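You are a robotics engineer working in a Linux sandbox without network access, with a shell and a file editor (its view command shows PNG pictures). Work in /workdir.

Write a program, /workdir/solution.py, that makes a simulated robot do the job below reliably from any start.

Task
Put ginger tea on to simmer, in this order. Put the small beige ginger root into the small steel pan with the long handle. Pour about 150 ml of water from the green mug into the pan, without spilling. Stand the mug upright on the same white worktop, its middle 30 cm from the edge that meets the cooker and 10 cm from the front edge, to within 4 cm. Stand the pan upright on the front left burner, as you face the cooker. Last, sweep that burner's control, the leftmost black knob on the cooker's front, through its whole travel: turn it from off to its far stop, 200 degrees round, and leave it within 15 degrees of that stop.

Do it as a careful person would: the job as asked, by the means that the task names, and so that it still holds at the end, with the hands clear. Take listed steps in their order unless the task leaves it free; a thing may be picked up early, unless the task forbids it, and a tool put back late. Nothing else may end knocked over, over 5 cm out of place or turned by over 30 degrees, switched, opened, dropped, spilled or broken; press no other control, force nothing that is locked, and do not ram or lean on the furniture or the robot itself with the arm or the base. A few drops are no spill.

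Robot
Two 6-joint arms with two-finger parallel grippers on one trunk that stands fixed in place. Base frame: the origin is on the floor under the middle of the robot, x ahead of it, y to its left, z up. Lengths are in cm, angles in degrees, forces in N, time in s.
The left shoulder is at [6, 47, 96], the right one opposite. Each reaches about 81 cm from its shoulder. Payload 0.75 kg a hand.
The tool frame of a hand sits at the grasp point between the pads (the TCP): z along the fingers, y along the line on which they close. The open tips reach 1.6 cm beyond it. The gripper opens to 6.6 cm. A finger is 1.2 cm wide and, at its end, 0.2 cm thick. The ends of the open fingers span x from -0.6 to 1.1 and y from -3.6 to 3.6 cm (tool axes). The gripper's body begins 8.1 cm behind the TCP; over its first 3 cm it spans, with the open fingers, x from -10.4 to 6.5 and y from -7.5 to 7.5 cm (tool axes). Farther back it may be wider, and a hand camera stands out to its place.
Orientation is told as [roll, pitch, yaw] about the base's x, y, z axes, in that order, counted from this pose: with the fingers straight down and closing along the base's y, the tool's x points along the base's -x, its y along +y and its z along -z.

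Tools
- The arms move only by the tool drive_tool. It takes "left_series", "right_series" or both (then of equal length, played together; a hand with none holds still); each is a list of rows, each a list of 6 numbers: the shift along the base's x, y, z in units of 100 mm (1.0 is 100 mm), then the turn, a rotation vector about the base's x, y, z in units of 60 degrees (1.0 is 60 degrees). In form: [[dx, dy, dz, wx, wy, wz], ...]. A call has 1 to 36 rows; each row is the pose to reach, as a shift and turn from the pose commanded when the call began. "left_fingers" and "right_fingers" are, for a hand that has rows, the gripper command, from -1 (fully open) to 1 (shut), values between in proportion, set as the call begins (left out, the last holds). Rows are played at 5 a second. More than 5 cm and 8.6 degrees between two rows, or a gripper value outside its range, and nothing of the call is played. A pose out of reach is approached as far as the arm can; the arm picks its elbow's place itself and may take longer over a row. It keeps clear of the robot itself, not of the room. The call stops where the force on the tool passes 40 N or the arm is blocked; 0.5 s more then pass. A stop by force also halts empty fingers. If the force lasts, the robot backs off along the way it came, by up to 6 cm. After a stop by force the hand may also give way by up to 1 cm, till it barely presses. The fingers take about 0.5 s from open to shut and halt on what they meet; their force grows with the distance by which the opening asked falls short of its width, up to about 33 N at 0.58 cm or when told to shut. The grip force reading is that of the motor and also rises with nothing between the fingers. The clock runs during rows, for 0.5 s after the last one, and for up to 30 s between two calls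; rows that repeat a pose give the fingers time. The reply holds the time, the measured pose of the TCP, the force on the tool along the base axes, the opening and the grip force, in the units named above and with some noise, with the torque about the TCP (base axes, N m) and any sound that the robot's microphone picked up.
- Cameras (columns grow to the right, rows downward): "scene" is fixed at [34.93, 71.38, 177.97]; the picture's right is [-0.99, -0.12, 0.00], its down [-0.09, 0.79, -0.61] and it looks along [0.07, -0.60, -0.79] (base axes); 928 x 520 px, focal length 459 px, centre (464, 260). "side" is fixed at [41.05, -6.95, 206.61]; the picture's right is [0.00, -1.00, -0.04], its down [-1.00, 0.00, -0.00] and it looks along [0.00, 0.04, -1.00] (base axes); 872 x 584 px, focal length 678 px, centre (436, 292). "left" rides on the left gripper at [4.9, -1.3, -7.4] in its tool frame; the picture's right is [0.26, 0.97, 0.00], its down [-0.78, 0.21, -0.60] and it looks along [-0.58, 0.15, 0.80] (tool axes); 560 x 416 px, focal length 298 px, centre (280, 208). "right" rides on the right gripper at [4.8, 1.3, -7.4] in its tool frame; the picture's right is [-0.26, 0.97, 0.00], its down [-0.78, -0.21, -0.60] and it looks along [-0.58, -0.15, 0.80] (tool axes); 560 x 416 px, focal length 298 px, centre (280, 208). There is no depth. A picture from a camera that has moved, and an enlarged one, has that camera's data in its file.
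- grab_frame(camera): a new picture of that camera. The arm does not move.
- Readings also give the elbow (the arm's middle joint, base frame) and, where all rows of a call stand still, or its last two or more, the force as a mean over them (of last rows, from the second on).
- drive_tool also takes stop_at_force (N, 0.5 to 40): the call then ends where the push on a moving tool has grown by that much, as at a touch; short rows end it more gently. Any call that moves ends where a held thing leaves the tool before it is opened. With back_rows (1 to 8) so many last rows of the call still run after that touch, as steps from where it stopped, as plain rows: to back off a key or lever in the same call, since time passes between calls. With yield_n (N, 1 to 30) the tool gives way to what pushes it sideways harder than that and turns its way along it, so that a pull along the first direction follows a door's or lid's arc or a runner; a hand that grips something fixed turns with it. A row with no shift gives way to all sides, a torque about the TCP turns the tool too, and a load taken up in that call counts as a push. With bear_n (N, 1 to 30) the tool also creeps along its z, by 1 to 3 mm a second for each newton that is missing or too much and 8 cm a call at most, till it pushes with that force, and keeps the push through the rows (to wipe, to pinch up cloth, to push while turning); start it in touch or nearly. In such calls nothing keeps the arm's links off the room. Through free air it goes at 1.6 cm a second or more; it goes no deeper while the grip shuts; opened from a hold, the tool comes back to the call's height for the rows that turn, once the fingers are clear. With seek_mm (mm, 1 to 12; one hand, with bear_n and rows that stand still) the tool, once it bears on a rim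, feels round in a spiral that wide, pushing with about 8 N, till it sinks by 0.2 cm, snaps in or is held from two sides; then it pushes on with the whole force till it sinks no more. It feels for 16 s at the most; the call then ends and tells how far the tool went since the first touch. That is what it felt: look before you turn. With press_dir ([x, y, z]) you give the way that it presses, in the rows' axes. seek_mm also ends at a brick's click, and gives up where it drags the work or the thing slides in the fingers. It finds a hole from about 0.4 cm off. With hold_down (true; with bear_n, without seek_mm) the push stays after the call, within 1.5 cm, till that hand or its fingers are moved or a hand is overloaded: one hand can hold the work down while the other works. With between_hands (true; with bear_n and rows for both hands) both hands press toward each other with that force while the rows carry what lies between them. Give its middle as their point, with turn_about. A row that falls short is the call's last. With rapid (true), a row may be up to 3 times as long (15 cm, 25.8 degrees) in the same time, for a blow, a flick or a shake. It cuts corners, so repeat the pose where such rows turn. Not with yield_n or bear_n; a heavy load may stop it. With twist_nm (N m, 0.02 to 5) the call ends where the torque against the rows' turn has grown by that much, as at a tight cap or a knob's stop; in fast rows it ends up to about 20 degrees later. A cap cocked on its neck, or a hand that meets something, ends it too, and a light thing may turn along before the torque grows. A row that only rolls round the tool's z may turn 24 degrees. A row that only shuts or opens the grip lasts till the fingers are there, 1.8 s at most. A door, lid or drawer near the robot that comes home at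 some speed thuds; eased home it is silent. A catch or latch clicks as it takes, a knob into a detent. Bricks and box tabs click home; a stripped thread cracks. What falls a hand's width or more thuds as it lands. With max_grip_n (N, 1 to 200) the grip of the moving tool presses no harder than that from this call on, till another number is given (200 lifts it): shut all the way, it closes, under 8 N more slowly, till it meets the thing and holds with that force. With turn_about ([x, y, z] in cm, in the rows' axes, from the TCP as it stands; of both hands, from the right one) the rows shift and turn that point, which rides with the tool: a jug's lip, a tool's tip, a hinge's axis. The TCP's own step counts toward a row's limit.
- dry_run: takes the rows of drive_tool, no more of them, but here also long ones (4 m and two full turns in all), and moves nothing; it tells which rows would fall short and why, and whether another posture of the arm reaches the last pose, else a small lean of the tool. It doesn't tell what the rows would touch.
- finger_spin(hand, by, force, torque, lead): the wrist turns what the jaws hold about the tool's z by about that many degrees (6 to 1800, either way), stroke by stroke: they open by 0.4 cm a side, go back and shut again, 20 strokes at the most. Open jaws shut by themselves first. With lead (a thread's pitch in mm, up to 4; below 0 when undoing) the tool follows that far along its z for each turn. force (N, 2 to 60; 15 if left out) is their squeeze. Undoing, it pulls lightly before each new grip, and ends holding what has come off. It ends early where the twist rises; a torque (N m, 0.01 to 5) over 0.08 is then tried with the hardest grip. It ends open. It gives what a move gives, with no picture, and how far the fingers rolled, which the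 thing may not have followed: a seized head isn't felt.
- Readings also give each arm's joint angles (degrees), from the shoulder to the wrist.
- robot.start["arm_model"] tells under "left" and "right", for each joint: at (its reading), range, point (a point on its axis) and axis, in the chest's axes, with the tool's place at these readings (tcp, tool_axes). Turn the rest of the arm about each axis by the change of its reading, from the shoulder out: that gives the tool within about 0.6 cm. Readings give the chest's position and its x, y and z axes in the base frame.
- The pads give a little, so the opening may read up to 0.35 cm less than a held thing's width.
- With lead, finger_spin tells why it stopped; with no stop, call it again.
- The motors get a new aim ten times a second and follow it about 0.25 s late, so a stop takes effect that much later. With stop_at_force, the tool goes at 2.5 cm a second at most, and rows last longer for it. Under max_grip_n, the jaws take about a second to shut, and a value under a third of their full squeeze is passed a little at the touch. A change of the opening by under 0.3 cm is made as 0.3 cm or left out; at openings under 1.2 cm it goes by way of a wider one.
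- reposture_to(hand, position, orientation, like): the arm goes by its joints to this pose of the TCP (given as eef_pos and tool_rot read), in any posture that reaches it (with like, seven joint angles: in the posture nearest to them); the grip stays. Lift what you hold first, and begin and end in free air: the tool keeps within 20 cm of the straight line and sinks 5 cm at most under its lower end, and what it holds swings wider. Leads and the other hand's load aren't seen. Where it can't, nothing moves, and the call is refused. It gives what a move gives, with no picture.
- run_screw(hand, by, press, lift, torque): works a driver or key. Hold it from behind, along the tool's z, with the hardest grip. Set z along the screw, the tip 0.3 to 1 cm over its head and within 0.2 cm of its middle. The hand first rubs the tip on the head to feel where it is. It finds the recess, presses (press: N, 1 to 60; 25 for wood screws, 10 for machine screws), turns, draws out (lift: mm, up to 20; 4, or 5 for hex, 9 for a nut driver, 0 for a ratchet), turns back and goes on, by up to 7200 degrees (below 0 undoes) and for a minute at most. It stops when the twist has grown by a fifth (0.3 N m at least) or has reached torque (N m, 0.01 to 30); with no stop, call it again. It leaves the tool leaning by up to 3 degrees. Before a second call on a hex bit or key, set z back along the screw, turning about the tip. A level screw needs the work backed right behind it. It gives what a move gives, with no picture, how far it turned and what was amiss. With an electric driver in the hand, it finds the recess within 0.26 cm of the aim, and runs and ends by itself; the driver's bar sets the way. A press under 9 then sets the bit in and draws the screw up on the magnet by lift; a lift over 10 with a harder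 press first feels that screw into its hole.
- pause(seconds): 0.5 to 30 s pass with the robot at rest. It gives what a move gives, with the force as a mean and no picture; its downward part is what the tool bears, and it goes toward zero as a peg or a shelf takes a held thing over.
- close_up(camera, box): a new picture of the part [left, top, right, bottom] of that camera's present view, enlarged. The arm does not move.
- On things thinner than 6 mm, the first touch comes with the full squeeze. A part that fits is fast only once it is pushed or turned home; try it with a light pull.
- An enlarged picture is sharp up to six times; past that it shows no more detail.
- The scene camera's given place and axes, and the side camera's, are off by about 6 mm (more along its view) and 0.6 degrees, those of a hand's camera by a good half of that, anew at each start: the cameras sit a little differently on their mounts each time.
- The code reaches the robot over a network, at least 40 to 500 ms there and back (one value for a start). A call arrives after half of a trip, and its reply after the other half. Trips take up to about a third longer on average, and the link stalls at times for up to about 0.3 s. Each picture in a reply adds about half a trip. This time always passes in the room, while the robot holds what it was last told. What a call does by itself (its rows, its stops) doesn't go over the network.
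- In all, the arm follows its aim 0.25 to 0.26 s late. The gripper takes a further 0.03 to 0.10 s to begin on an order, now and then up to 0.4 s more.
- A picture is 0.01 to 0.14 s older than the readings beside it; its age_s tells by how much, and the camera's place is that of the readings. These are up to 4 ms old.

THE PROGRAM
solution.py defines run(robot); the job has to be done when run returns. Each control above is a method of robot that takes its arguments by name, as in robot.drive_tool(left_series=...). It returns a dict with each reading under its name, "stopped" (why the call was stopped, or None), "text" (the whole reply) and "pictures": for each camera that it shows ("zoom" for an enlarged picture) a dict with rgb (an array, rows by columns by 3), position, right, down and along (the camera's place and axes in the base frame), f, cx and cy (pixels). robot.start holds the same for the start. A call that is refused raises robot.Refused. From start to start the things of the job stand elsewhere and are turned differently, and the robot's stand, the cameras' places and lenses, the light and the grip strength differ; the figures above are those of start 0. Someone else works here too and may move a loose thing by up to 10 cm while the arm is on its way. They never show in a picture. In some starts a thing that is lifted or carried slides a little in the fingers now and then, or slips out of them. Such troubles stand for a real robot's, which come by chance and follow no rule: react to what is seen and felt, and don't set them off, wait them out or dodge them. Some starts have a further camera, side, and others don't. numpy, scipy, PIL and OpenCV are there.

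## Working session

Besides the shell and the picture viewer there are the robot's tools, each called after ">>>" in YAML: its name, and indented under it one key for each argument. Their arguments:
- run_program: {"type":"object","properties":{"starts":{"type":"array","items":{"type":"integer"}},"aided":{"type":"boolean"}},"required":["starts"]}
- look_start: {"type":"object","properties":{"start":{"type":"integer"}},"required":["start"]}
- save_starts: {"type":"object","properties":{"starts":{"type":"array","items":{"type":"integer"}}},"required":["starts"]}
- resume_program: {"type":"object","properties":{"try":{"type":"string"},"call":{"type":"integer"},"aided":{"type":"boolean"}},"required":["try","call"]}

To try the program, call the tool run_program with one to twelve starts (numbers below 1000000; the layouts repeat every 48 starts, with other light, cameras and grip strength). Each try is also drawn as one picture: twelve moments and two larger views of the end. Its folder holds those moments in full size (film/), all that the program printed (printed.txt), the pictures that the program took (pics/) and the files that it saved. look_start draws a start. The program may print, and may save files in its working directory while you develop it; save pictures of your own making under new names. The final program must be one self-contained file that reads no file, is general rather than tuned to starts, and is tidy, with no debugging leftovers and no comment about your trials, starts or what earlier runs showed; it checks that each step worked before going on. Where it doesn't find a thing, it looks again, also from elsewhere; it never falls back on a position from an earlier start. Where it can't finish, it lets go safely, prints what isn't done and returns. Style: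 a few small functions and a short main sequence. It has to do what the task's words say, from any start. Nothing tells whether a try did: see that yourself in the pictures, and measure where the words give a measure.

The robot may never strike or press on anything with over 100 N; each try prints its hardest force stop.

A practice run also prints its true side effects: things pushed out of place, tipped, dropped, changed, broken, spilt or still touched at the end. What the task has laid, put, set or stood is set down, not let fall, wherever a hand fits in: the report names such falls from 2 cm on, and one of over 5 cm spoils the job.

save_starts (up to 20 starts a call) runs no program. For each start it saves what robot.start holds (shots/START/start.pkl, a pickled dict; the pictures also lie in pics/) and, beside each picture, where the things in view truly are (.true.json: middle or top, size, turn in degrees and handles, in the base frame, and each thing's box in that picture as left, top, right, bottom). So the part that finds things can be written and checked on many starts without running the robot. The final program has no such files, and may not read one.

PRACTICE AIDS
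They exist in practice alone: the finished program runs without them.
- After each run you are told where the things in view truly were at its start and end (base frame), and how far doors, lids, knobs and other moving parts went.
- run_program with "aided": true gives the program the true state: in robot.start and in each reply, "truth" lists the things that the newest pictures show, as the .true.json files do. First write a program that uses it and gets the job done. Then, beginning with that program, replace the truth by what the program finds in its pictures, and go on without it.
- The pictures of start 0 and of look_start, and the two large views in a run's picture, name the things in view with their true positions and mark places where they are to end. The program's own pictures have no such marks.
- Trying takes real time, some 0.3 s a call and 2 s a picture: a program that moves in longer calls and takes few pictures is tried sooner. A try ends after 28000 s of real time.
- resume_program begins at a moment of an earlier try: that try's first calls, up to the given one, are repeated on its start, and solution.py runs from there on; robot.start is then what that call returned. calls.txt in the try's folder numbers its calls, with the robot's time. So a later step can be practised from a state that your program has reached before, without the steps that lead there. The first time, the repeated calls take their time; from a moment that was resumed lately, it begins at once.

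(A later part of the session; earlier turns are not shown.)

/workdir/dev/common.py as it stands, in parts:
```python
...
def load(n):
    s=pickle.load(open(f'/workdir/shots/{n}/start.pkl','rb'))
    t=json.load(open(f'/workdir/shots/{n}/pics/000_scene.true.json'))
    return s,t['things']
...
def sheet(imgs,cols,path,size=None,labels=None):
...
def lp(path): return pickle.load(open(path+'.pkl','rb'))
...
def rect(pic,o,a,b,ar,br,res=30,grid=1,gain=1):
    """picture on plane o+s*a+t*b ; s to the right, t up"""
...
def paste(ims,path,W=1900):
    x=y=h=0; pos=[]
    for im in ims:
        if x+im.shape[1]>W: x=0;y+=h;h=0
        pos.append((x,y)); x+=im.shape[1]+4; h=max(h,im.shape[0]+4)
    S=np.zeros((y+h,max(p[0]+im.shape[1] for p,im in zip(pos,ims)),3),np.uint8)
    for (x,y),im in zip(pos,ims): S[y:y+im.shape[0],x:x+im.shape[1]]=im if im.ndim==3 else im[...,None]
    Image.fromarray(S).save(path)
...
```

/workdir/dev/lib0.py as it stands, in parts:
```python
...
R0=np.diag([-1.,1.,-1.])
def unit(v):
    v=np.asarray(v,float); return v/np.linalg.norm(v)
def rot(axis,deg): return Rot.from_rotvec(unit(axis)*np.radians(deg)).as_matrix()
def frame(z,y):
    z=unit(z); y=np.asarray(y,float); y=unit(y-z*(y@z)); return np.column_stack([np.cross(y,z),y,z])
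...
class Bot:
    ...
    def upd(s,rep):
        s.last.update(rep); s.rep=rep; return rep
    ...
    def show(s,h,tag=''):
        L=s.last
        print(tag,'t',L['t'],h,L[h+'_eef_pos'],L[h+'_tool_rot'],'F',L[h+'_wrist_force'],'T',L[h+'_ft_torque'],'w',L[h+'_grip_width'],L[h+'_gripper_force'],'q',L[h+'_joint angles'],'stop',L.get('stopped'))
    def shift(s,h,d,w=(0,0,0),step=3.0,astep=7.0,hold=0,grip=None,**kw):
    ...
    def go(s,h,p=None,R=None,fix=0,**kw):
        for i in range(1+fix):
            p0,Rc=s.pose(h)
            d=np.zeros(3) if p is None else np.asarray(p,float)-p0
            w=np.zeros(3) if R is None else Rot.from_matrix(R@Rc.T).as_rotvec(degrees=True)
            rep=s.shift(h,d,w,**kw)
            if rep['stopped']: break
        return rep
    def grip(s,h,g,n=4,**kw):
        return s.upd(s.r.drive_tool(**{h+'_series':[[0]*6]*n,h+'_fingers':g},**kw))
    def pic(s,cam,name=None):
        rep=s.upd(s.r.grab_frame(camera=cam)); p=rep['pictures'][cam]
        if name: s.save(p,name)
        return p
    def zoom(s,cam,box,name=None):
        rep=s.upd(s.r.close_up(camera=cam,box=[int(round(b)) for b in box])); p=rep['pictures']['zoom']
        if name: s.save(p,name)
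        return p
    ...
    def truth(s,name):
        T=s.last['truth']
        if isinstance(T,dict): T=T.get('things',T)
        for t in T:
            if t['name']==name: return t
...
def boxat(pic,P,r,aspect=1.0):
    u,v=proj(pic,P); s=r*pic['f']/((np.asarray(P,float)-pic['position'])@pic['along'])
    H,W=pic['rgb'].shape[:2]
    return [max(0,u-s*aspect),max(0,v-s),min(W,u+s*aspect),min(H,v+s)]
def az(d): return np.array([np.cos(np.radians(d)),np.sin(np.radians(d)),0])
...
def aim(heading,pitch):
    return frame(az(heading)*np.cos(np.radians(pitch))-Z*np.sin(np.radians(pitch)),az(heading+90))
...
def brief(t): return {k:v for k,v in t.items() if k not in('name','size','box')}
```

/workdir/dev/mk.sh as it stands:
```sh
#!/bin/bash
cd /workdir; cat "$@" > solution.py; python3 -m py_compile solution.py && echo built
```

```bash
cd /workdir && cut -c1-150 runs/006_start4/printed.txt | sed 's/foot_top_z/ftz/' | head -22; python3 -c "
import sys; sys.path.insert(0,'dev')
from common import *
d='runs/006_start4/'
f=lambda n:np.array(Image.open(d+n+'.png'))
sheet([f(n+str(i)) for n in ['at','l','s'] for i in range(5)],5,'dev/a.png',(384,285))
"
```

```text
at t 7.5 left [34.89, 24.94, 99.07] [0.0, -74.7, -30.0] F [-9.3, 5.3, -2.2] T [-0.18, -0.26, 0.14] w 4.32 0.6 q [45.6, -16.6, 0.0, 154.0, -152.7, 34.5
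gripped t 9.3 left [34.95, 24.97, 99.1] [-1.0, -74.7, -28.6] F [-6.3, 8.2, 0.7] T [0.02, -0.03, -0.15] w 2.11 32.7 q [45.6, -16.6, 0.0, 153.9, -152.1,
{'centre': [39.1, 23.6, 96.2], 'yaw': 142.0, 'tilt': 1, 'ftz': [91.4, 101.0], 'handles': [[34.9, 26.9, 97.0]]}
lifted t 12.2 left [35.06, 24.84, 102.73] [0.3, -72.7, -30.0] F [-0.2, -4.8, -14.7] T [0.03, -0.22, 0.15] w 1.4 33.0 q [45.6, -24.0, 0.0, 148.8, -136.
{'centre': [38.3, 24.4, 98.1], 'yaw': 152.0, 'tilt': 33, 'ftz': [91.0, 105.2], 'handles': [[34.7, 26.4, 101.7]]}
{'centre': [38.2, 24.5, 98.3], 'yaw': 152.0, 'tilt': 35, 'ftz': [91.1, 105.5], 'handles': [[34.8, 26.3, 102.0]]}
{'centre': [35.2, 26.2, 96.1], 'yaw': 149.0, 'tilt': 0, 'ftz': [91.4, 100.9], 'handles': [[30.6, 29.0, 96.9]]}
at t 29.4 left [31.93, 28.13, 98.62] [0.5, -55.5, -31.4] F [-5.8, 1.7, 1.4] T [0.18, 0.05, 0.28] w 4.29 0.1 q [41.4, -30.9, 0.0, 150.6, -58.7, 10.3, 6
gripped t 31.2 left [31.92, 28.1, 98.63] [1.4, -55.5, -32.6] F [-5.1, -1.4, 1.0] T [0.4, -0.06, 0.2] w 0.94 33.3 q [41.4, -30.9, 0.0, 150.5, -58.2, 10
{'centre': [35.8, 26.9, 96.2], 'yaw': 146.0, 'tilt': 2, 'ftz': [91.3, 101.1], 'handles': [[31.3, 29.8, 97.0]]}
lifted t 34.1 left [31.9, 28.25, 102.11] [1.2, -53.0, -32.0] F [4.9, -1.3, -14.0] T [0.01, 0.01, -0.08] w 0.91 32.8 q [41.3, -34.6, 0.0, 144.0, -25.8,
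{'centre': [35.1, 27.0, 99.1], 'yaw': 147.0, 'tilt': 8, 'ftz': [93.5, 104.7], 'handles': [[30.8, 29.9, 100.5]]}
{'centre': [35.2, 26.9, 99.3], 'yaw': 147.0, 'tilt': 7, 'ftz': [93.7, 104.9], 'handles': [[30.8, 29.8, 100.7]]}
{'centre': [35.8, 27.0, 96.1], 'yaw': 148.0, 'tilt': 0, 'ftz': [91.4, 100.9], 'handles': [[31.2, 29.8, 96.9]]}
at t 51.5 left [32.5, 28.96, 97.18] [0.1, -40.5, -32.3] F [-0.6, 0.1, 6.6] T [0.22, 0.28, 0.03] w 4.32 0.2 q [35.7, -26.1, 0.0, 142.1, -5.7, 23.7, 7.8
gripped t 53.4 left [32.5, 28.97, 97.11] [0.0, -40.4, -32.2] F [-3.3, 2.0, 5.4] T [0.1, 0.14, 0.02] w 0.99 33.0 q [35.6, -26.0, 0.0, 142.2, -5.6, 23.6
{'centre': [35.9, 27.1, 96.2], 'yaw': 144.0, 'tilt': 0, 'ftz': [91.4, 100.9], 'handles': [[31.5, 30.3, 96.9]]}
lifted t 56.2 left [32.29, 29.14, 100.7] [-0.1, -38.2, -32.0] F [3.1, -2.9, -11.7] T [-0.08, -0.28, -0.02] w 1.01 33.3 q [35.4, -28.8, 0.0, 135.7, -3.
{'centre': [35.2, 27.5, 97.8], 'yaw': 144.0, 'tilt': 24, 'ftz': [91.0, 104.5], 'handles': [[31.6, 30.2, 100.6]]}
{'centre': [35.3, 27.5, 97.8], 'yaw': 144.0, 'tilt': 25, 'ftz': [91.0, 104.7], 'handles': [[31.6, 30.2, 100.8]]}
{'centre': [35.7, 27.1, 96.1], 'yaw': 142.0, 'tilt': 0, 'ftz': [91.4, 100.9], 'handles': [[31.4, 30.3, 96.9]]}
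at t 73.6 left [32.4, 29.69, 95.32] [-0.1, -22.2, -37.8] F [1.1, 0.1, 7.2] T [0.22, 0.32, -0.05] w 4.26 0.0 q [31.7, -17.1, 0.0, 132.0, 3.5, 43.2, -8.
```

View /workdir/dev/a.png

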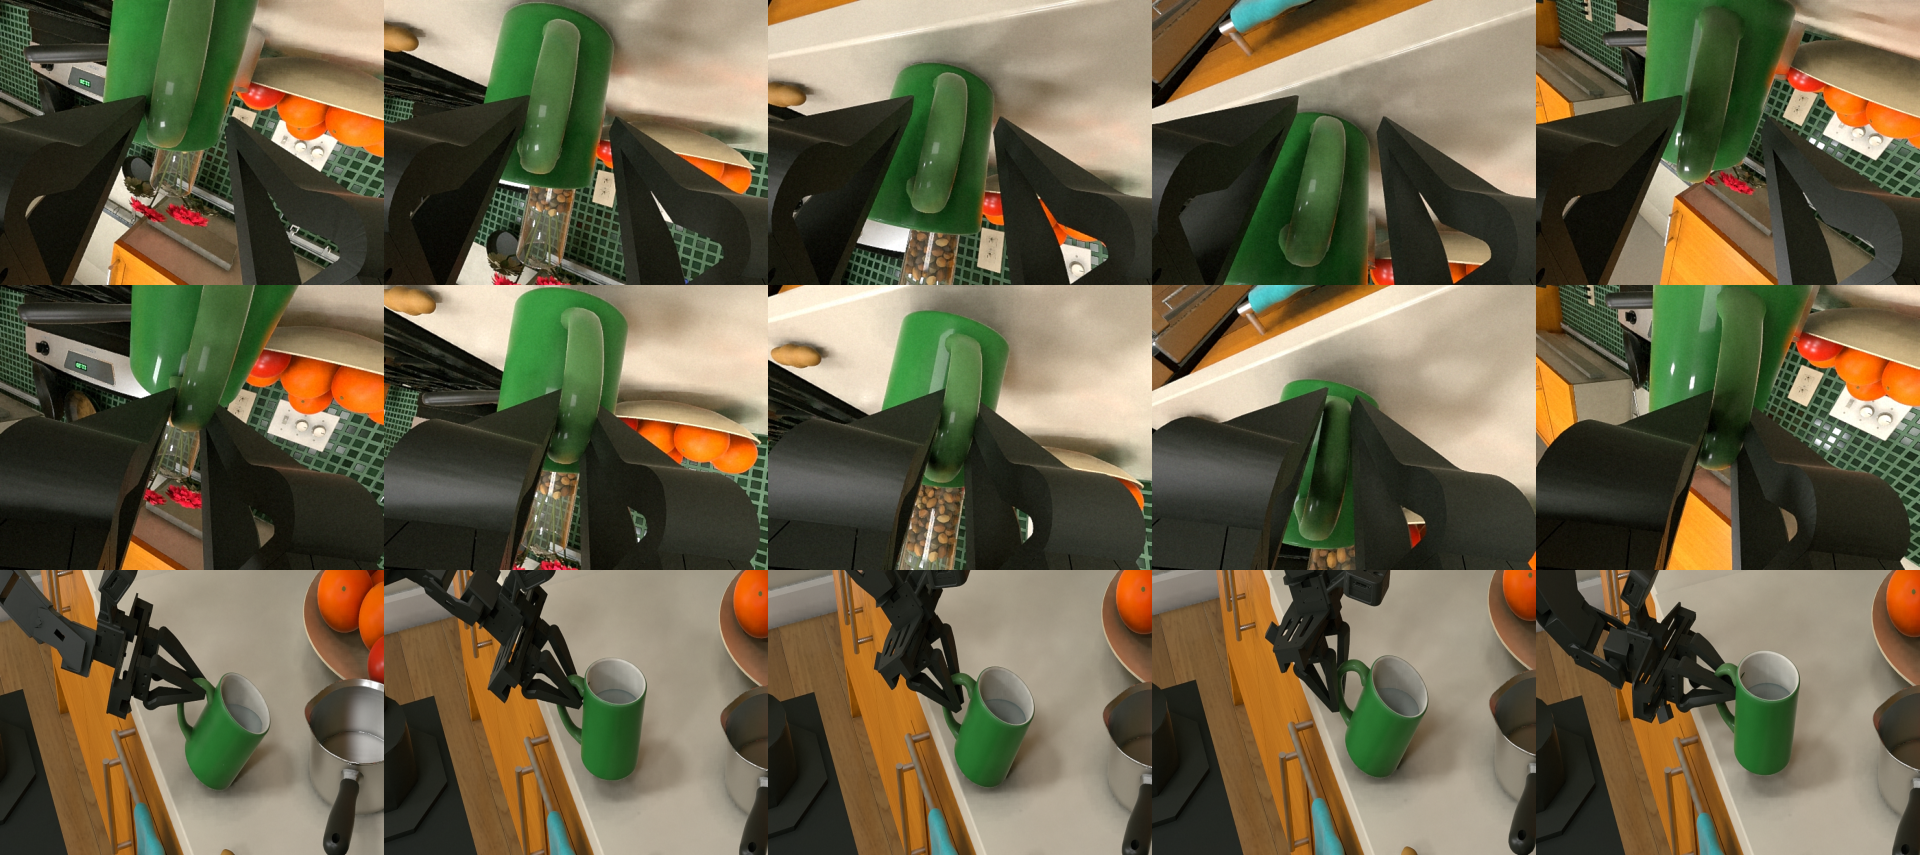

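```bash
cd /workdir
cat > dev/e4.py <<'EOF'
def run(robot):
    b=Bot(robot); h='right'
    S=robot.start['pictures']['side']
    P=np.array([48,-25,125.])
    b.go('left',[28,45,118],R0)
    v=unit(P-S['position']); z=unit(np.cross([-0.6,0.8,0],v)); z=z*np.sign(z[0])
    y=np.cross(z,v); R=frame(z,y)
    if R[2,0]>0: R=frame(z,-y)
    b.go(h,P,R,fix=1,grip=1); b.show(h); b.zoom('side',boxat(S,P-9*z,14),'a'); b.pic(h,'ha')
    b.grip(h,-1); b.zoom('side',boxat(S,P-9*z,14),'b'); b.pic(h,'hb')
    b.go(h,P,R@rot(Z,90),fix=1,grip=1); b.show(h); b.zoom('side',boxat(S,P-9*z,14),'c')
    for g in(-1,-0.5,0,0.5,0.7,1):
        b.grip(h,g); print(g,b.last['right_grip_width'],b.last['right_gripper_force'])
    k=b.truth('front left knob')['centre']
    b.zoom('side',boxat(S,k,6),'k'); b.zoom('scene',boxat(robot.start['pictures']['scene'],k,12),'k2')
EOF
dev/mk.sh dev/lib0.py dev/e4.py
```

```text
built
```

>>> run_program:
  starts: [4]
  aided: true

```text
start 4: the program ran to its end; ended at 25 s after 19 calls; force stops 0; side effects: none; picture: runs/007_start4/film.png
truly, at the start (base frame, cm): ginger root middle [35.0, 9.2, 92.4], turned 86.0 degrees; milk pan middle [51.9, 11.9, 96.3], turned -125.0 degrees; mug middle [38.4, 22.9, 96.1], turned 150.0 degrees; left worktop top [44.0, 33.0, 91.4], turned -90.0 degrees; front left ring top [46.5, -16.5, 94.6], turned -90.0 degrees; front left knob middle [26.8, -12.9, 85.3], turned to 0.0 degrees (shut 0.0, open 200.0); burner cap middle [46.5, -57.5, 92.7], turned -90.0 degrees; back right knob middle [26.8, -50.0, 85.3], turned to 0.0 degrees (shut 0.0, open 200.0); front right knob middle [26.8, -61.1, 85.3], turned to 0.0 degrees (shut 0.0, open 200.0); right hob grate middle [58.2, -54.6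, 92.7], turned -90.0 degrees; back left knob middle [26.8, -24.0, 85.3], turned to 0.0 degrees (shut 0.0, open 200.0); burner cap middle [46.5, -16.5, 92.7], turned -90.0 degrees; pink gerbera middle [71.2, 8.6, 115.6], turned -90.0 degrees; left hob grate middle [58.2, -19.4, 92.7], turned -90.0 degrees; apple middle [65.5, 25.2, 97.5], turned -104.0 degrees; pink gerbera middle [71.4, 13.8, 115.3], turned -90.0 degrees
truly, at the end (base frame, cm): ginger root middle [35.0, 9.2, 92.4], turned 86.0 degrees; milk pan middle [51.9, 11.9, 96.3], turned -125.0 degrees; mug middle [38.4, 22.9, 96.1], turned 150.0 degrees; left worktop top [44.0, 33.0, 91.4], turned -90.0 degrees; front left ring top [46.5, -16.5, 94.6], turned -90.0 degrees; front left knob middle [26.8, -12.9, 85.3], turned to 0.0 degrees (shut 0.0, open 200.0); left hob grate middle [58.2, -19.4, 92.7], turned -90.0 degrees; burner cap middle [46.5, -16.5, 92.7], turned -90.0 degrees; cream gerbera middle [73.7, 5.1, 115.6], turned -90.0 degrees; pink gerbera middle [71.2, 8.6, 115.6], turned -90.0 degrees; burner cap middle [71.5, -16.5, 92.7], turned -90.0 degrees; right hob grate middle [58.2, -54.6, 92.7], turned -90.0 degrees; orange middle [64.9, 39.8, 98.0], turned -54.0 degrees
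truly, parts that move: front left knob turns from 0 (shut) to 200 (open) degrees: 0 at the start, 0 to 0 on the way, 0 at the end; back right knob turns from 0 (shut) to 200 (open) degrees: 0 at the start, 0 to 0 on the way, 0 at the end; front right knob turns from 0 (shut) to 200 (open) degrees: 0 at the start, 0 to 0 on the way, 0 at the end; back left knob turns from 0 (shut) to 200 (open) degrees: 0 at the start, 0 to 0 on the way, 0 at the end
 t 6.9 right [47.99, -24.98, 124.7] [-81.2, -77.7, 118.5] F [-8.4, -2.0, -3.8] T [0.05, 0.04, -0.4] w 0.0 22.8 q [20.9, -15.1, 0.0, 107.3, 90.7, 16.1, -103.5] stop None
 t 14.7 right [48.04, -24.94, 124.95] [88.1, -12.5, -52.8] F [-7.9, 0.1, -2.6] T [-0.09, -0.03, -0.39] w 0.0 23.2 q [21.2, -15.0, 0.0, 106.7, 89.2, 15.7, -12.2] stop None
-1 6.6 0.1
-0.5 4.99 0.1
0 3.3 0.1
0.5 1.69 0.1
0.7 0.99 0.1
1 0.0 25.8
```

```bash
cd /workdir && cat >> dev/common.py <<'EOF'
from scipy.spatial.transform import Rotation as Rot
R0=np.diag([-1.,1.,-1.])
def from_rpy(a): return Rot.from_euler('xyz',a,degrees=True).as_matrix()@R0
def tool(d,h): return np.array(d['state'][h+'_eef_pos']),from_rpy(d['state'][h+'_tool_rot'])
np.set_printoptions(precision=2,suppress=True,linewidth=200)
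EOF
python3 -c "
import sys; sys.path.insert(0,'dev')
from common import *
ims=[]
for n,ax in(('a',1),('b',1),('c',0)):
    d=lp('runs/007_start4/'+n); p,R=tool(d,'right')
    ims.append(rect(d['pic'],p,R[:,2],R[:,ax],(-23,4),(-12,10),23,gain=2))
ims.append(rect(lp('runs/007_start4/k')['pic'],[28.2,-12.9,85.3],[0,-1,0],[1,0,0],(-5,5),(-6,3),40,gain=2))
ims.append(cv2.resize(lp('runs/007_start4/k2')['pic']['rgb'],None,fx=.7,fy=.7))
ims.append(lp('runs/007_start4/ha')['pic']['rgb'])
paste(ims,'dev/a.png')
"
```

```text
(no output)
```

View /workdir/dev/a.png

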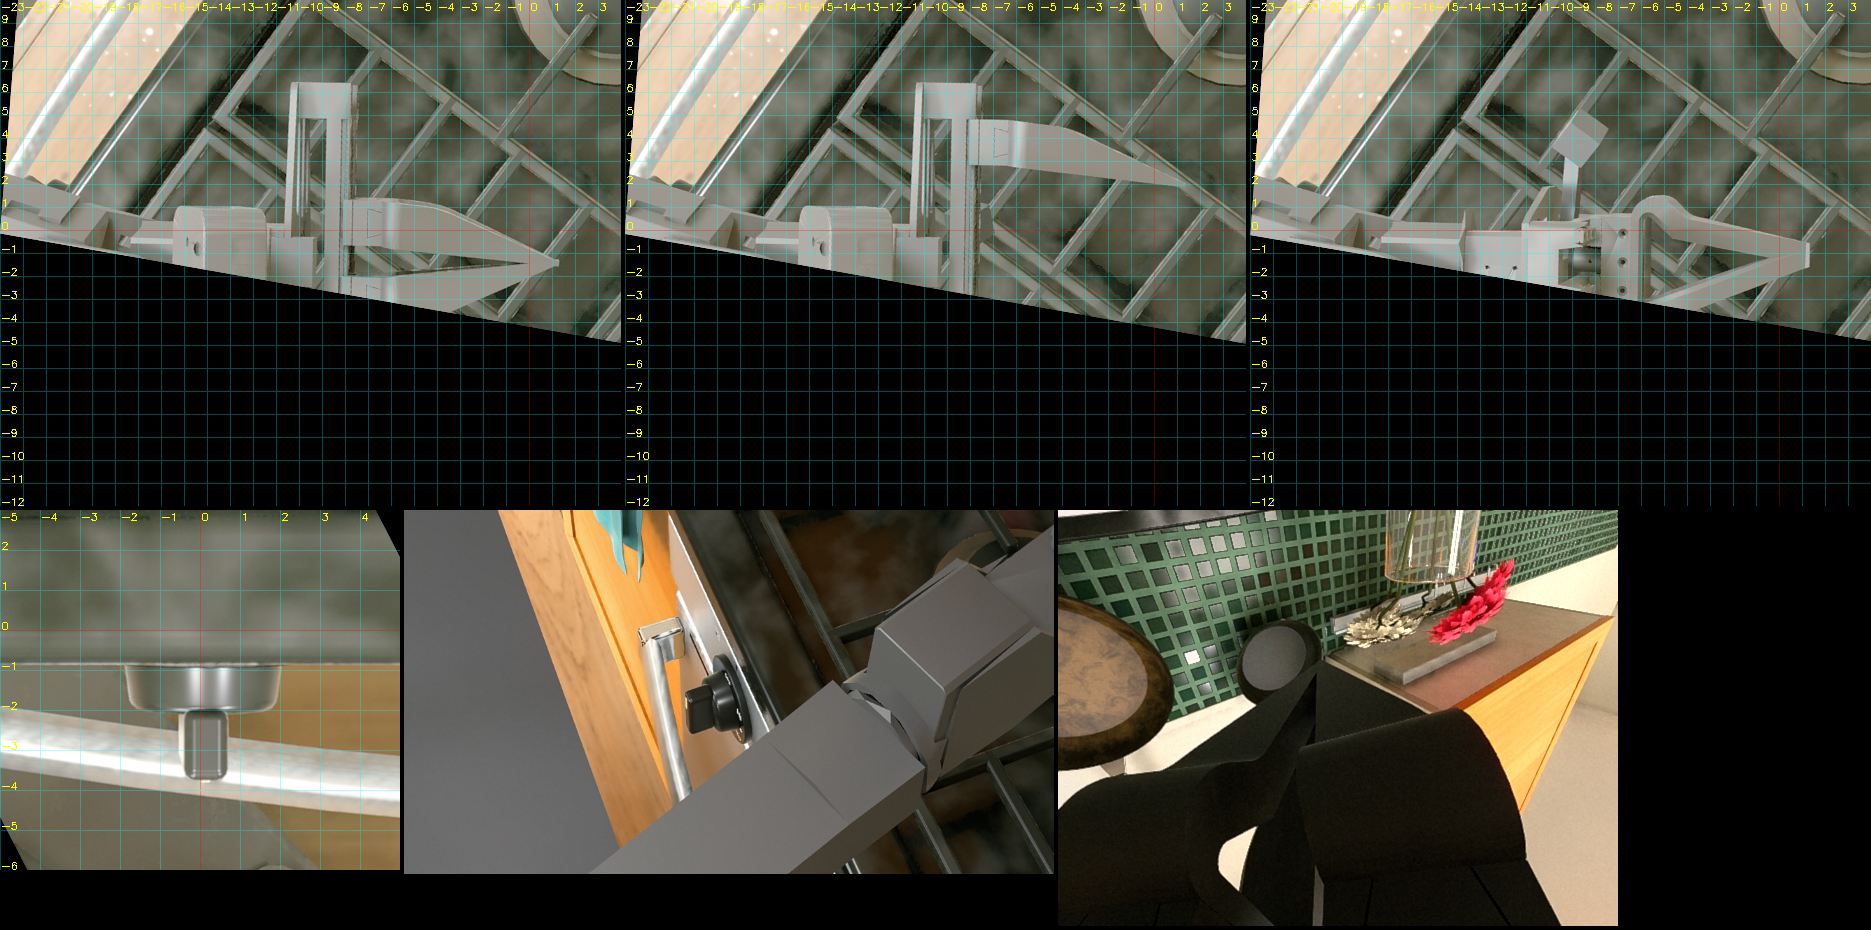

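```bash
cd /workdir
cat >> dev/lib0.py <<'EOF'
def panstate(b):
    t=b.truth('milk pan'); H=np.array(t['handles'][0]); return np.r_[H[:2]-16.5*az(t['yaw'])[:2],t['foot_top_z'][0]],t['yaw']
EOF
cat > dev/e5.py <<'EOF'
def run(robot):
    b=Bot(robot); h='right'
    b.go('left',[28,45,118],R0)
    for i,(pitch,r) in enumerate([(15,14.8),(30,14.3),(55,10.8)]):
        m,yaw=panstate(b); R=aim(yaw+180,pitch); G=m+r*az(yaw)+(7.6+(r-16.5)*.2)*Z
        b.go(h,G+9*Z+2*az(yaw),R,grip=-1); b.go(h,G+4*Z,R,fix=1)
        b.pic(h,f'pre{i}')
        b.go(h,G,R,step=1.5,fix=1); b.show(h,'at'); b.pic(h,f'at{i}')
        b.grip(h,1); b.show(h,'gripped'); b.pic('side'); print(brief(b.truth('milk pan')))
        b.shift(h,[0,0,7],step=1,hold=5); b.show(h,'lifted'); b.pic(h,f'l{i}')
        b.zoom('scene',boxat(robot.start['pictures']['scene'],G,16),f's{i}'); print(brief(b.truth('milk pan')))
        b.upd(robot.pause(seconds=5)); print(brief(b.truth('milk pan')))
        b.shift(h,[0,0,-7],step=1,hold=2); b.grip(h,-1); b.shift(h,7*Z+2*az(yaw)); b.pic('side'); print(brief(b.truth('milk pan')))
EOF
dev/mk.sh dev/lib0.py dev/e5.py
```

```text
built
```

>>> run_program:
  starts: [6]
  aided: true

```text
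start 6: the program ran to its end; ended at 79 s after 52 calls; force stops 0; side effects: none; picture: runs/008_start6/film.png
truly, at the start (base frame, cm): ginger root middle [34.6, -10.2, 92.4], turned 92.0 degrees; milk pan middle [51.9, -8.2, 96.3], turned -125.0 degrees; mug middle [38.4, 2.9, 96.1], turned 150.0 degrees; left worktop top [44.0, 13.0, 91.4], turned -90.0 degrees; front left ring top [46.5, -36.5, 94.6], turned -90.0 degrees; front left knob middle [26.8, -32.9, 85.3], turned to 0.0 degrees (shut 0.0, open 200.0); burner cap middle [46.5, -36.5, 92.7], turned -90.0 degrees; pink gerbera middle [71.2, -11.4, 115.6], turned -90.0 degrees; back left knob middle [26.8, -44.0, 85.3], turned to 0.0 degrees (shut 0.0, open 200.0)
truly, at the end (base frame, cm): ginger root middle [34.6, -10.2, 92.4], turned 92.0 degrees; milk pan middle [52.7, -8.8, 96.3], turned -124.0 degrees; mug middle [38.4, 2.9, 96.1], turned 150.0 degrees; left worktop top [44.0, 13.0, 91.4], turned -90.0 degrees; front left ring top [46.5, -36.5, 94.6], turned -90.0 degrees; front left knob middle [26.8, -32.9, 85.3], turned to 0.0 degrees (shut 0.0, open 200.0); apple middle [65.5, 5.2, 97.5], turned -104.0 degrees; tall glass vase middle [74.5, -10.2, 110.6], turned -90.0 degrees; burner cap middle [46.5, -36.5, 92.7], turned -90.0 degrees; orange middle [72.4, 2.7, 97.7], turned -91.0 degrees; orange middle [68.3, 12.4, 98.3], turned -51.0 degrees; left hob grate middle [58.1, -39.4, 92.7], turned -90.0 degrees; burner cap middle [71.5, -36.5, 92.7], turned -90.0 degrees; pink gerbera middle [71.2, -11.4, 115.6], turned -90.0 degrees; mandarin middle [73.6, 10.6, 94.4], turned -99.0 degrees; orange middle [80.5, 4.1, 99.0], turned -95.0 degrees
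truly, parts that move: front left knob turns from 0 (shut) to 200 (open) degrees: 0 at the start, 0 to 0 on the way, 0 at the end; back left knob turns from 0 (shut) to 200 (open) degrees: 0 at the start, 0 to 0 on the way, 0 at the end; utensil drawer slides from 0 (shut) to 400 (open) mm: 0 at the start, 0 to 0 on the way, 0 at the end
7, -13.79, 102.73] [4.8, -72.5, 50.6] F [0.6, 0.4, -12.6] T [0.23, 0.08, 0.24] w 2.76 23.4 q [29.0, 9.1, 0.0, 113.0, 115.0, 28.0, -125.0] stop None
{'centre': [52.1, -9.0, 99.2], 'yaw': -125.0, 'tilt': 13, 'foot_top_z': [91.2, 107.2], 'handles': [[48.0, -15.5, 103.7]]}
{'centre': [52.2, -9.0, 99.4], 'yaw': -125.0, 'tilt': 14, 'foot_top_z': [91.2, 107.6], 'handles': [[48.1, -15.5, 104.1]]}
{'centre': [52.5, -8.7, 96.3], 'yaw': -125.0, 'tilt': 0, 'foot_top_z': [91.4, 101.2], 'handles': [[47.8, -15.8, 99.0]]}
at t 34.3 right [49.0, -13.9, 98.17] [0.7, -59.9, 54.4] F [2.2, 2.6, 3.4] T [0.03, 0.09, 0.0] w 6.57 0.2 q [29.7, 13.1, 0.0, 108.5, 86.9, 21.9, -99.8] stop None
gripped t 37.0 right [48.94, -13.92, 98.04] [0.4, -59.7, 54.8] F [4.5, 3.1, 3.4] T [-0.05, -0.1, 0.15] w 2.7 23.3 q [29.7, 13.1, 0.0, 108.6, 86.8, 21.8, -99.9] stop None
{'centre': [52.7, -9.0, 96.3], 'yaw': -124.0, 'tilt': 1, 'foot_top_z': [91.0, 101.6], 'handles': [[48.2, -16.3, 98.8]]}
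lifted t 40.5 right [49.02, -13.9, 101.7] [2.8, -55.9, 52.8] F [-0.2, 2.2, -13.0] T [-0.27, 0.08, -0.29] w 2.67 22.5 q [29.7, 10.4, 0.0, 102.2, 57.8, 25.9, -68.7] stop None
{'centre': [52.7, -8.8, 100.0], 'yaw': -123.0, 'tilt': 2, 'foot_top_z': [94.6, 105.5], 'handles': [[48.4, -16.1, 103.0]]}
{'centre': [52.7, -8.8, 100.4], 'yaw': -123.0, 'tilt': 1, 'foot_top_z': [95.1, 105.8], 'handles': [[48.4, -16.0, 103.3]]}
{'centre': [52.8, -9.0, 96.3], 'yaw': -124.0, 'tilt': 0, 'foot_top_z': [91.4, 101.2], 'handles': [[48.3, -16.3, 99.0]]}
at t 60.1 right [51.36, -11.55, 97.64] [0.3, -34.9, 55.7] F [-10.5, -6.8, -0.5] T [0.12, -0.17, -0.09] w 6.57 0.1 q [33.6, 24.0, 0.0, 79.3, 18.1, 45.3, -31.4] stop None
gripped t 62.7 right [51.35, -11.57, 97.57] [0.4, -34.7, 55.4] F [-7.5, -6.5, 0.7] T [0.27, -0.1, -0.08] w 2.45 24.5 q [33.7, 24.1, 0.0, 79.3, 17.7, 45.4, -30.9] stop None
{'centre': [52.6, -9.1, 96.3], 'yaw': -124.0, 'tilt': 2, 'foot_top_z': [90.8, 101.7], 'handles': [[48.0, -16.3, 98.7]]}
lifted t 66.2 right [51.35, -11.38, 101.98] [1.4, -32.3, 55.5] F [-7.9, -4.9, -11.5] T [0.03, -0.07, -0.04] w 2.45 23.6 q [33.8, 24.4, 0.0, 69.4, 15.2, 57.2, -27.1] stop None
{'centre': [52.4, -8.8, 100.6], 'yaw': -123.0, 'tilt': 1, 'foot_top_z': [95.5, 105.7], 'handles': [[48.1, -16.1, 103.4]]}
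{'centre': [52.5, -8.8, 100.8], 'yaw': -123.0, 'tilt': 1, 'foot_top_z': [95.8, 105.9], 'handles': [[48.1, -16.1, 103.6]]}
{'centre': [52.7, -8.8, 96.3], 'yaw': -124.0, 'tilt': 0, 'foot_top_z': [91.4, 101.2], 'handles': [[48.2, -16.1, 99.0]]}
```

```bash
cd /workdir && python3 -c "
import sys; sys.path.insert(0,'dev')
from common import *
d='runs/008_start6/'
f=lambda n:(255*(np.array(Image.open(d+n+'.png'))/255)**.7).astype(np.uint8)
sheet([f(n+str(i)) for n in ['pre','l','s'] for i in range(3)],3,'dev/a.png',(520,350))
"
```

```text
(no output)
```

View /workdir/dev/a.png

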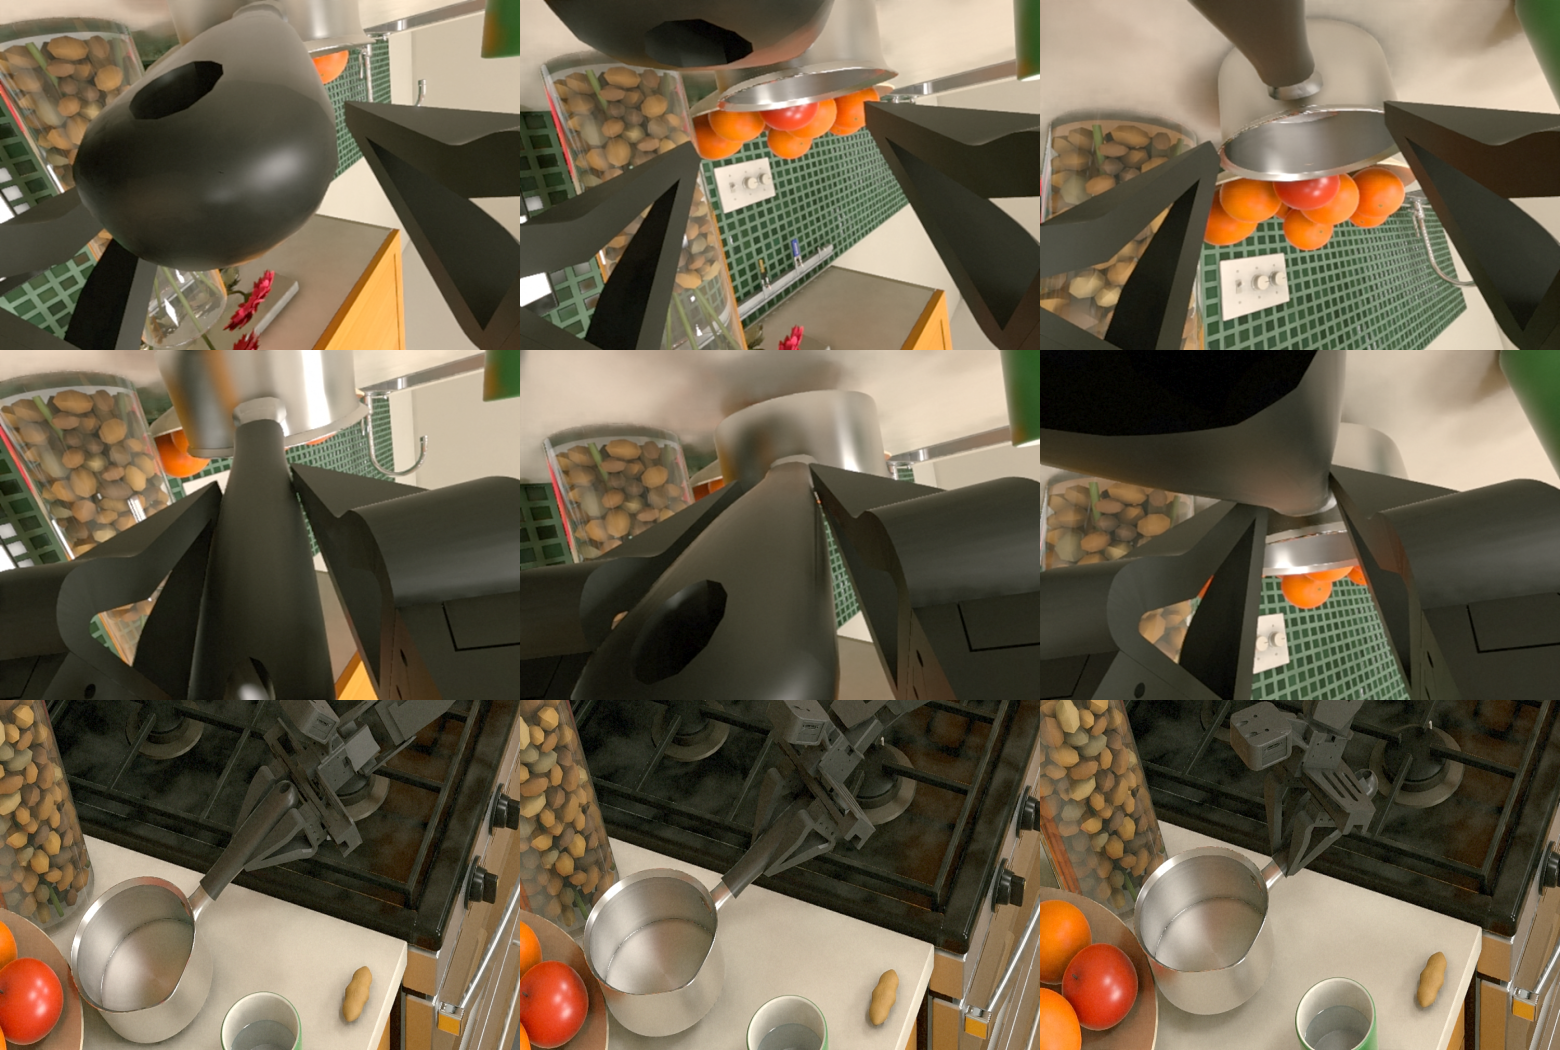

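```bash
cd /workdir
cat > dev/level.py <<'EOF'
import sys; sys.path.insert(0,'/workdir/dev')
from common import *
def rays(pic,uv):
    uv=np.asarray(uv,float)
    d=pic['along']+((uv[...,:1]-pic['cx'])*pic['right']+(uv[...,1:]-pic['cy'])*pic['down'])/pic['f']
    return d/np.linalg.norm(d,axis=-1,keepdims=True)
def level(pic,spread=4.0,mask=None,dbg=False):
    g=np.sqrt(pic['rgb'].astype(np.float32).mean(2)*255).astype(np.uint8)
    seg=cv2.createLineSegmentDetector().detect(g)[0].reshape(-1,2,2).astype(float)+0.5
    L=np.linalg.norm(seg[:,1]-seg[:,0],axis=1); k=L>14
    if mask is not None:
        m=seg.mean(1).astype(int); k&=~mask[m[:,1].clip(0,g.shape[0]-1),m[:,0].clip(0,g.shape[1]-1)]
    seg,L=seg[k],L[k]
    a,b=rays(pic,seg[:,0]),rays(pic,seg[:,1])
    n=np.cross(a,b); n/=np.linalg.norm(n,axis=1,keepdims=True)
    mid=(a+b)/np.linalg.norm(a+b,axis=1,keepdims=True)
    lever=np.sqrt(1-mid**2).clip(0.2)
    sig=np.hypot(0.5/L,0.004)[:,None]*lever
    steps=np.radians(np.linspace(-2*spread,2*spread,13))
    W=np.stack(np.meshgrid(steps,steps,steps),-1).reshape(-1,3)
    res=n[None]+np.cross(W[:,None],n[None])
    tol=sig+0.5*(steps[1]-steps[0])
    score=(np.exp(-0.5*((res/tol)**2).min(2))*L).sum(1)*np.exp(-0.02*(W**2).sum(1)/np.radians(spread)**2)
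    E=Rot.from_rotvec(W[score.argmax()])
    idx=np.arange(len(n))
    for soft in(3,2,2,1.5,1,1,1,1):
        m=E.apply(n); ax=np.abs(m/sig).argmin(1); s=sig[idx,ax]; r=m[idx,ax]/s
        w=1/(1+(r/(1.5*soft))**2)**2
        J=np.cross(m,np.eye(3)[ax])/s[:,None]
        P=np.eye(3)/np.radians(spread)**2
        H=J.T@(J*w[:,None])+P
        E=Rot.from_rotvec(-np.linalg.solve(H,J.T@(w*r)+P@E.as_rotvec()))*E
    sd=np.degrees(np.sqrt(np.diag(np.linalg.inv(H))))
    if dbg:
        im=pic['rgb'].copy()
        for s_,x,ww in zip(seg,ax,w):
            cv2.line(im,tuple(s_[0].astype(int)),tuple(s_[1].astype(int)),[(255,0,0),(0,255,0),(0,0,255)][x] if ww>.3 else (255,255,255),1)
        return E,sd,im
    return E,sd
def turned(pic,E):
    return {**pic,**{k:E.apply(pic[k]) for k in('right','down','along')}}
if __name__=='__main__':
    import time
    ims=[]
    for n in range(12):
        s,T=load(n); out=[]
        for c in('scene','side','left','right'):
            t=time.time(); E,sd,im=level(s['pictures'][c],0.7 if c in('scene','side') else 4,dbg=True)
            out.append(f'{c} {E.as_rotvec(degrees=True)} {sd.max():.2f}')
            if n<3: ims.append(im)
        print(n,*out,round(time.time()-t,2))
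    for r,names,h in(('004_start0',['L1','L2'],'left'),('004_start0',['R1','R2','R3'],'right'),('006_start4',[k+str(i) for i in range(5) for k in('pre','at','l')],'left'),('008_start6',[k+str(i) for i in range(3) for k in('pre','l')],'right')):
        for nm in names:
            d=lp(f'runs/{r}/{nm}'); E,sd,im=level(d['pic'],dbg=True); p,R=tool(d,h)
            print(r,nm,E.as_rotvec(degrees=True),sd,'tool',R.T@E.as_rotvec(degrees=True))
    sheet(ims,4,'dev/a.png',(480,330))
EOF
python3 dev/level.py
```

```text
0 scene [ 0.05 -0.75 -0.43] 0.09 side [-0.14 -0.02 -0.33] 0.17 left [2.97 0.91 0.97] 0.13 right [-1.18  0.08 -1.12] 0.23 0.07
1 scene [ 0.16 -0.34 -0.08] 0.10 side [-0.03 -0.04  0.19] 0.12 left [-3.28  0.62  1.29] 0.28 right [-3.69 -4.21  0.66] 0.18 0.07
2 scene [-0.15  0.58  0.39] 0.10 side [-0.14  0.28  0.13] 0.10 left [ 3.15 -2.1  -1.23] 0.19 right [0.48 0.56 3.04] 0.18 0.07
3 scene [-0.34 -0.32  0.1 ] 0.10 side [-0.35 -0.05 -0.16] 0.09 left [ 0.06 -0.44  1.73] 0.14 right [-0.62 -1.99 -4.52] 0.18 0.06
4 scene [ 0.56 -0.36 -0.05] 0.09 side [ 0.07 -0.14 -0.02] 0.09 left [ 0.76  2.09 -0.81] 0.17 right [ 3.4  -0.4   1.81] 0.26 0.07
5 scene [-0.38  0.51  0.29] 0.10 side [-0.26  0.16  0.06] 0.12 left [ 0.56 -0.16  1.96] 0.18 right [ 1.03 -0.62  0.26] 0.23 0.08
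6 scene [-0.1   0.08 -0.42] 0.11 side [-0.2  -0.14  0.09] 0.12 left [ 4.47 -1.39  1.11] 0.16 right [ 3.21 -0.18  4.17] 0.12 0.06
7 scene [-0.29 -0.39 -0.56] 0.09 side [0.02 0.03 0.23] 0.08 left [ 1.32 -3.89 -1.64] 0.15 right [-2.22 -1.76 -0.42] 0.22 0.07
8 scene [-0.84  0.25 -0.34] 0.08 side [-0.04 -0.21  0.13] 0.11 left [-2.99  3.77 -2.65] 0.15 right [0.19 0.15 1.6 ] 0.39 0.07
9 scene [ 0.08  0.47 -0.18] 0.10 side [ 0.12 -0.42 -0.2 ] 0.09 left [-0.15  0.07 -1.9 ] 0.23 right [ 1.39  0.67 -4.9 ] 0.19 0.07
10 scene [ 0.23 -0.07 -0.37] 0.10 side [-0.38 -0.33  0.2 ] 0.09 left [ 0.18  1.   -0.56] 0.17 right [3.06 0.09 3.66] 0.21 0.07
11 scene [0.26 0.25 0.04] 0.09 side [ 0.42  0.28 -0.22] 0.12 left [ 0.95 -1.96 -0.12] 0.18 right [-2.06 -0.23  2.13] 0.19 0.07
004_start0 L1 [ 2.83 -0.77  1.27] [0.25 0.11 0.12] tool [-2.67  1.21 -1.27]
004_start0 L2 [ 3.11 -0.89  1.72] [0.26 0.18 0.13] tool [-2.9   1.33 -1.81]
004_start0 R1 [-0.83 -0.95 -0.68] [0.12 0.15 0.07] tool [ 0.83 -0.94  0.7 ]
004_start0 R2 [-0.75 -1.16 -0.09] [0.1  0.23 0.09] tool [ 0.75 -1.16  0.08]
004_start0 R3 [-0.14  0.32  0.55] [0.07 0.56 0.13] tool [-0.19  0.32 -0.54]
006_start4 pre0 [-0.28 -1.12  1.58] [0.1  0.2  0.18] tool [-1.62 -1.1  -0.09]
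006_start4 at0 [-0.49 -1.48  1.42] [0.13 0.23 0.21] tool [-1.45 -1.52 -0.08]
006_start4 l0 [-0.56 -1.22  1.99] [0.11 0.22 0.19] tool [-1.93 -1.33 -0.48]
006_start4 pre1 [1.17 1.39 0.94] [0.13 0.14 0.33] tool [-0.94  1.79 -0.31]
006_start4 at1 [1.09 0.56 1.6 ] [0.15 0.18 0.25] tool [-1.68  1.05 -0.37]
006_start4 l1 [0.33 1.31 0.  ] [0.16 0.23 0.19] tool [ 0.24  1.29 -0.3 ]
006_start4 pre2 [ 0.05 -2.69 -0.23] [0.17 0.17 0.15] tool [-0.98 -2.26  1.09]
006_start4 at2 [ 0.09 -1.16 -0.18] [0.19 0.29 0.22] tool [-0.41 -0.94  0.59]
006_start4 l2 [ 0.3  -0.08  5.96] [0.22 0.22 0.23] tool [-3.92  0.09 -4.5 ]
006_start4 pre3 [ 0.24  2.1  -0.19] [0.15 0.12 0.13] tool [ 1.1   1.8  -0.23]
006_start4 at3 [0.49 2.11 0.06] [0.24 0.12 0.09] tool [ 0.82  1.97 -0.4 ]
006_start4 l3 [ 0.58  2.26 -0.02] [0.28 0.12 0.15] tool [ 0.9   2.13 -0.31]
006_start4 pre4 [-1.16 -1.51  0.81] [0.12 0.17 0.14] tool [-0.8  -1.91 -0.02]
006_start4 at4 [-1.   -1.43  1.17] [0.12 0.17 0.14] tool [-1.18 -1.74  0.  ]
006_start4 l4 [-1.25 -1.24  0.55] [0.12 0.17 0.15] tool [-0.52 -1.75 -0.27]
008_start6 pre0 [-1.99 -2.03 -1.83] [0.13 0.11 0.17] tool [ 2.49  0.45 -2.24]
008_start6 l0 [-1.86 -2.4  -1.47] [0.15 0.15 0.43] tool [ 2.32  0.12 -2.45]
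008_start6 pre1 [-0.39 -3.18 -1.14] [0.13 0.16 0.17] tool [ 2.39 -1.52 -1.87]
008_start6 l1 [-1.03 -3.55 -0.02] [0.12 0.18 0.52] tool [ 1.95 -1.18 -2.91]
008_start6 pre2 [ 1.55 -2.9   1.92] [0.16 0.2  0.26] tool [ 0.19 -2.91 -2.46]
008_start6 l2 [ 2.53  3.99 -2.6 ] [0.34 0.14 0.17] tool [-2.6   0.06  4.73]
```

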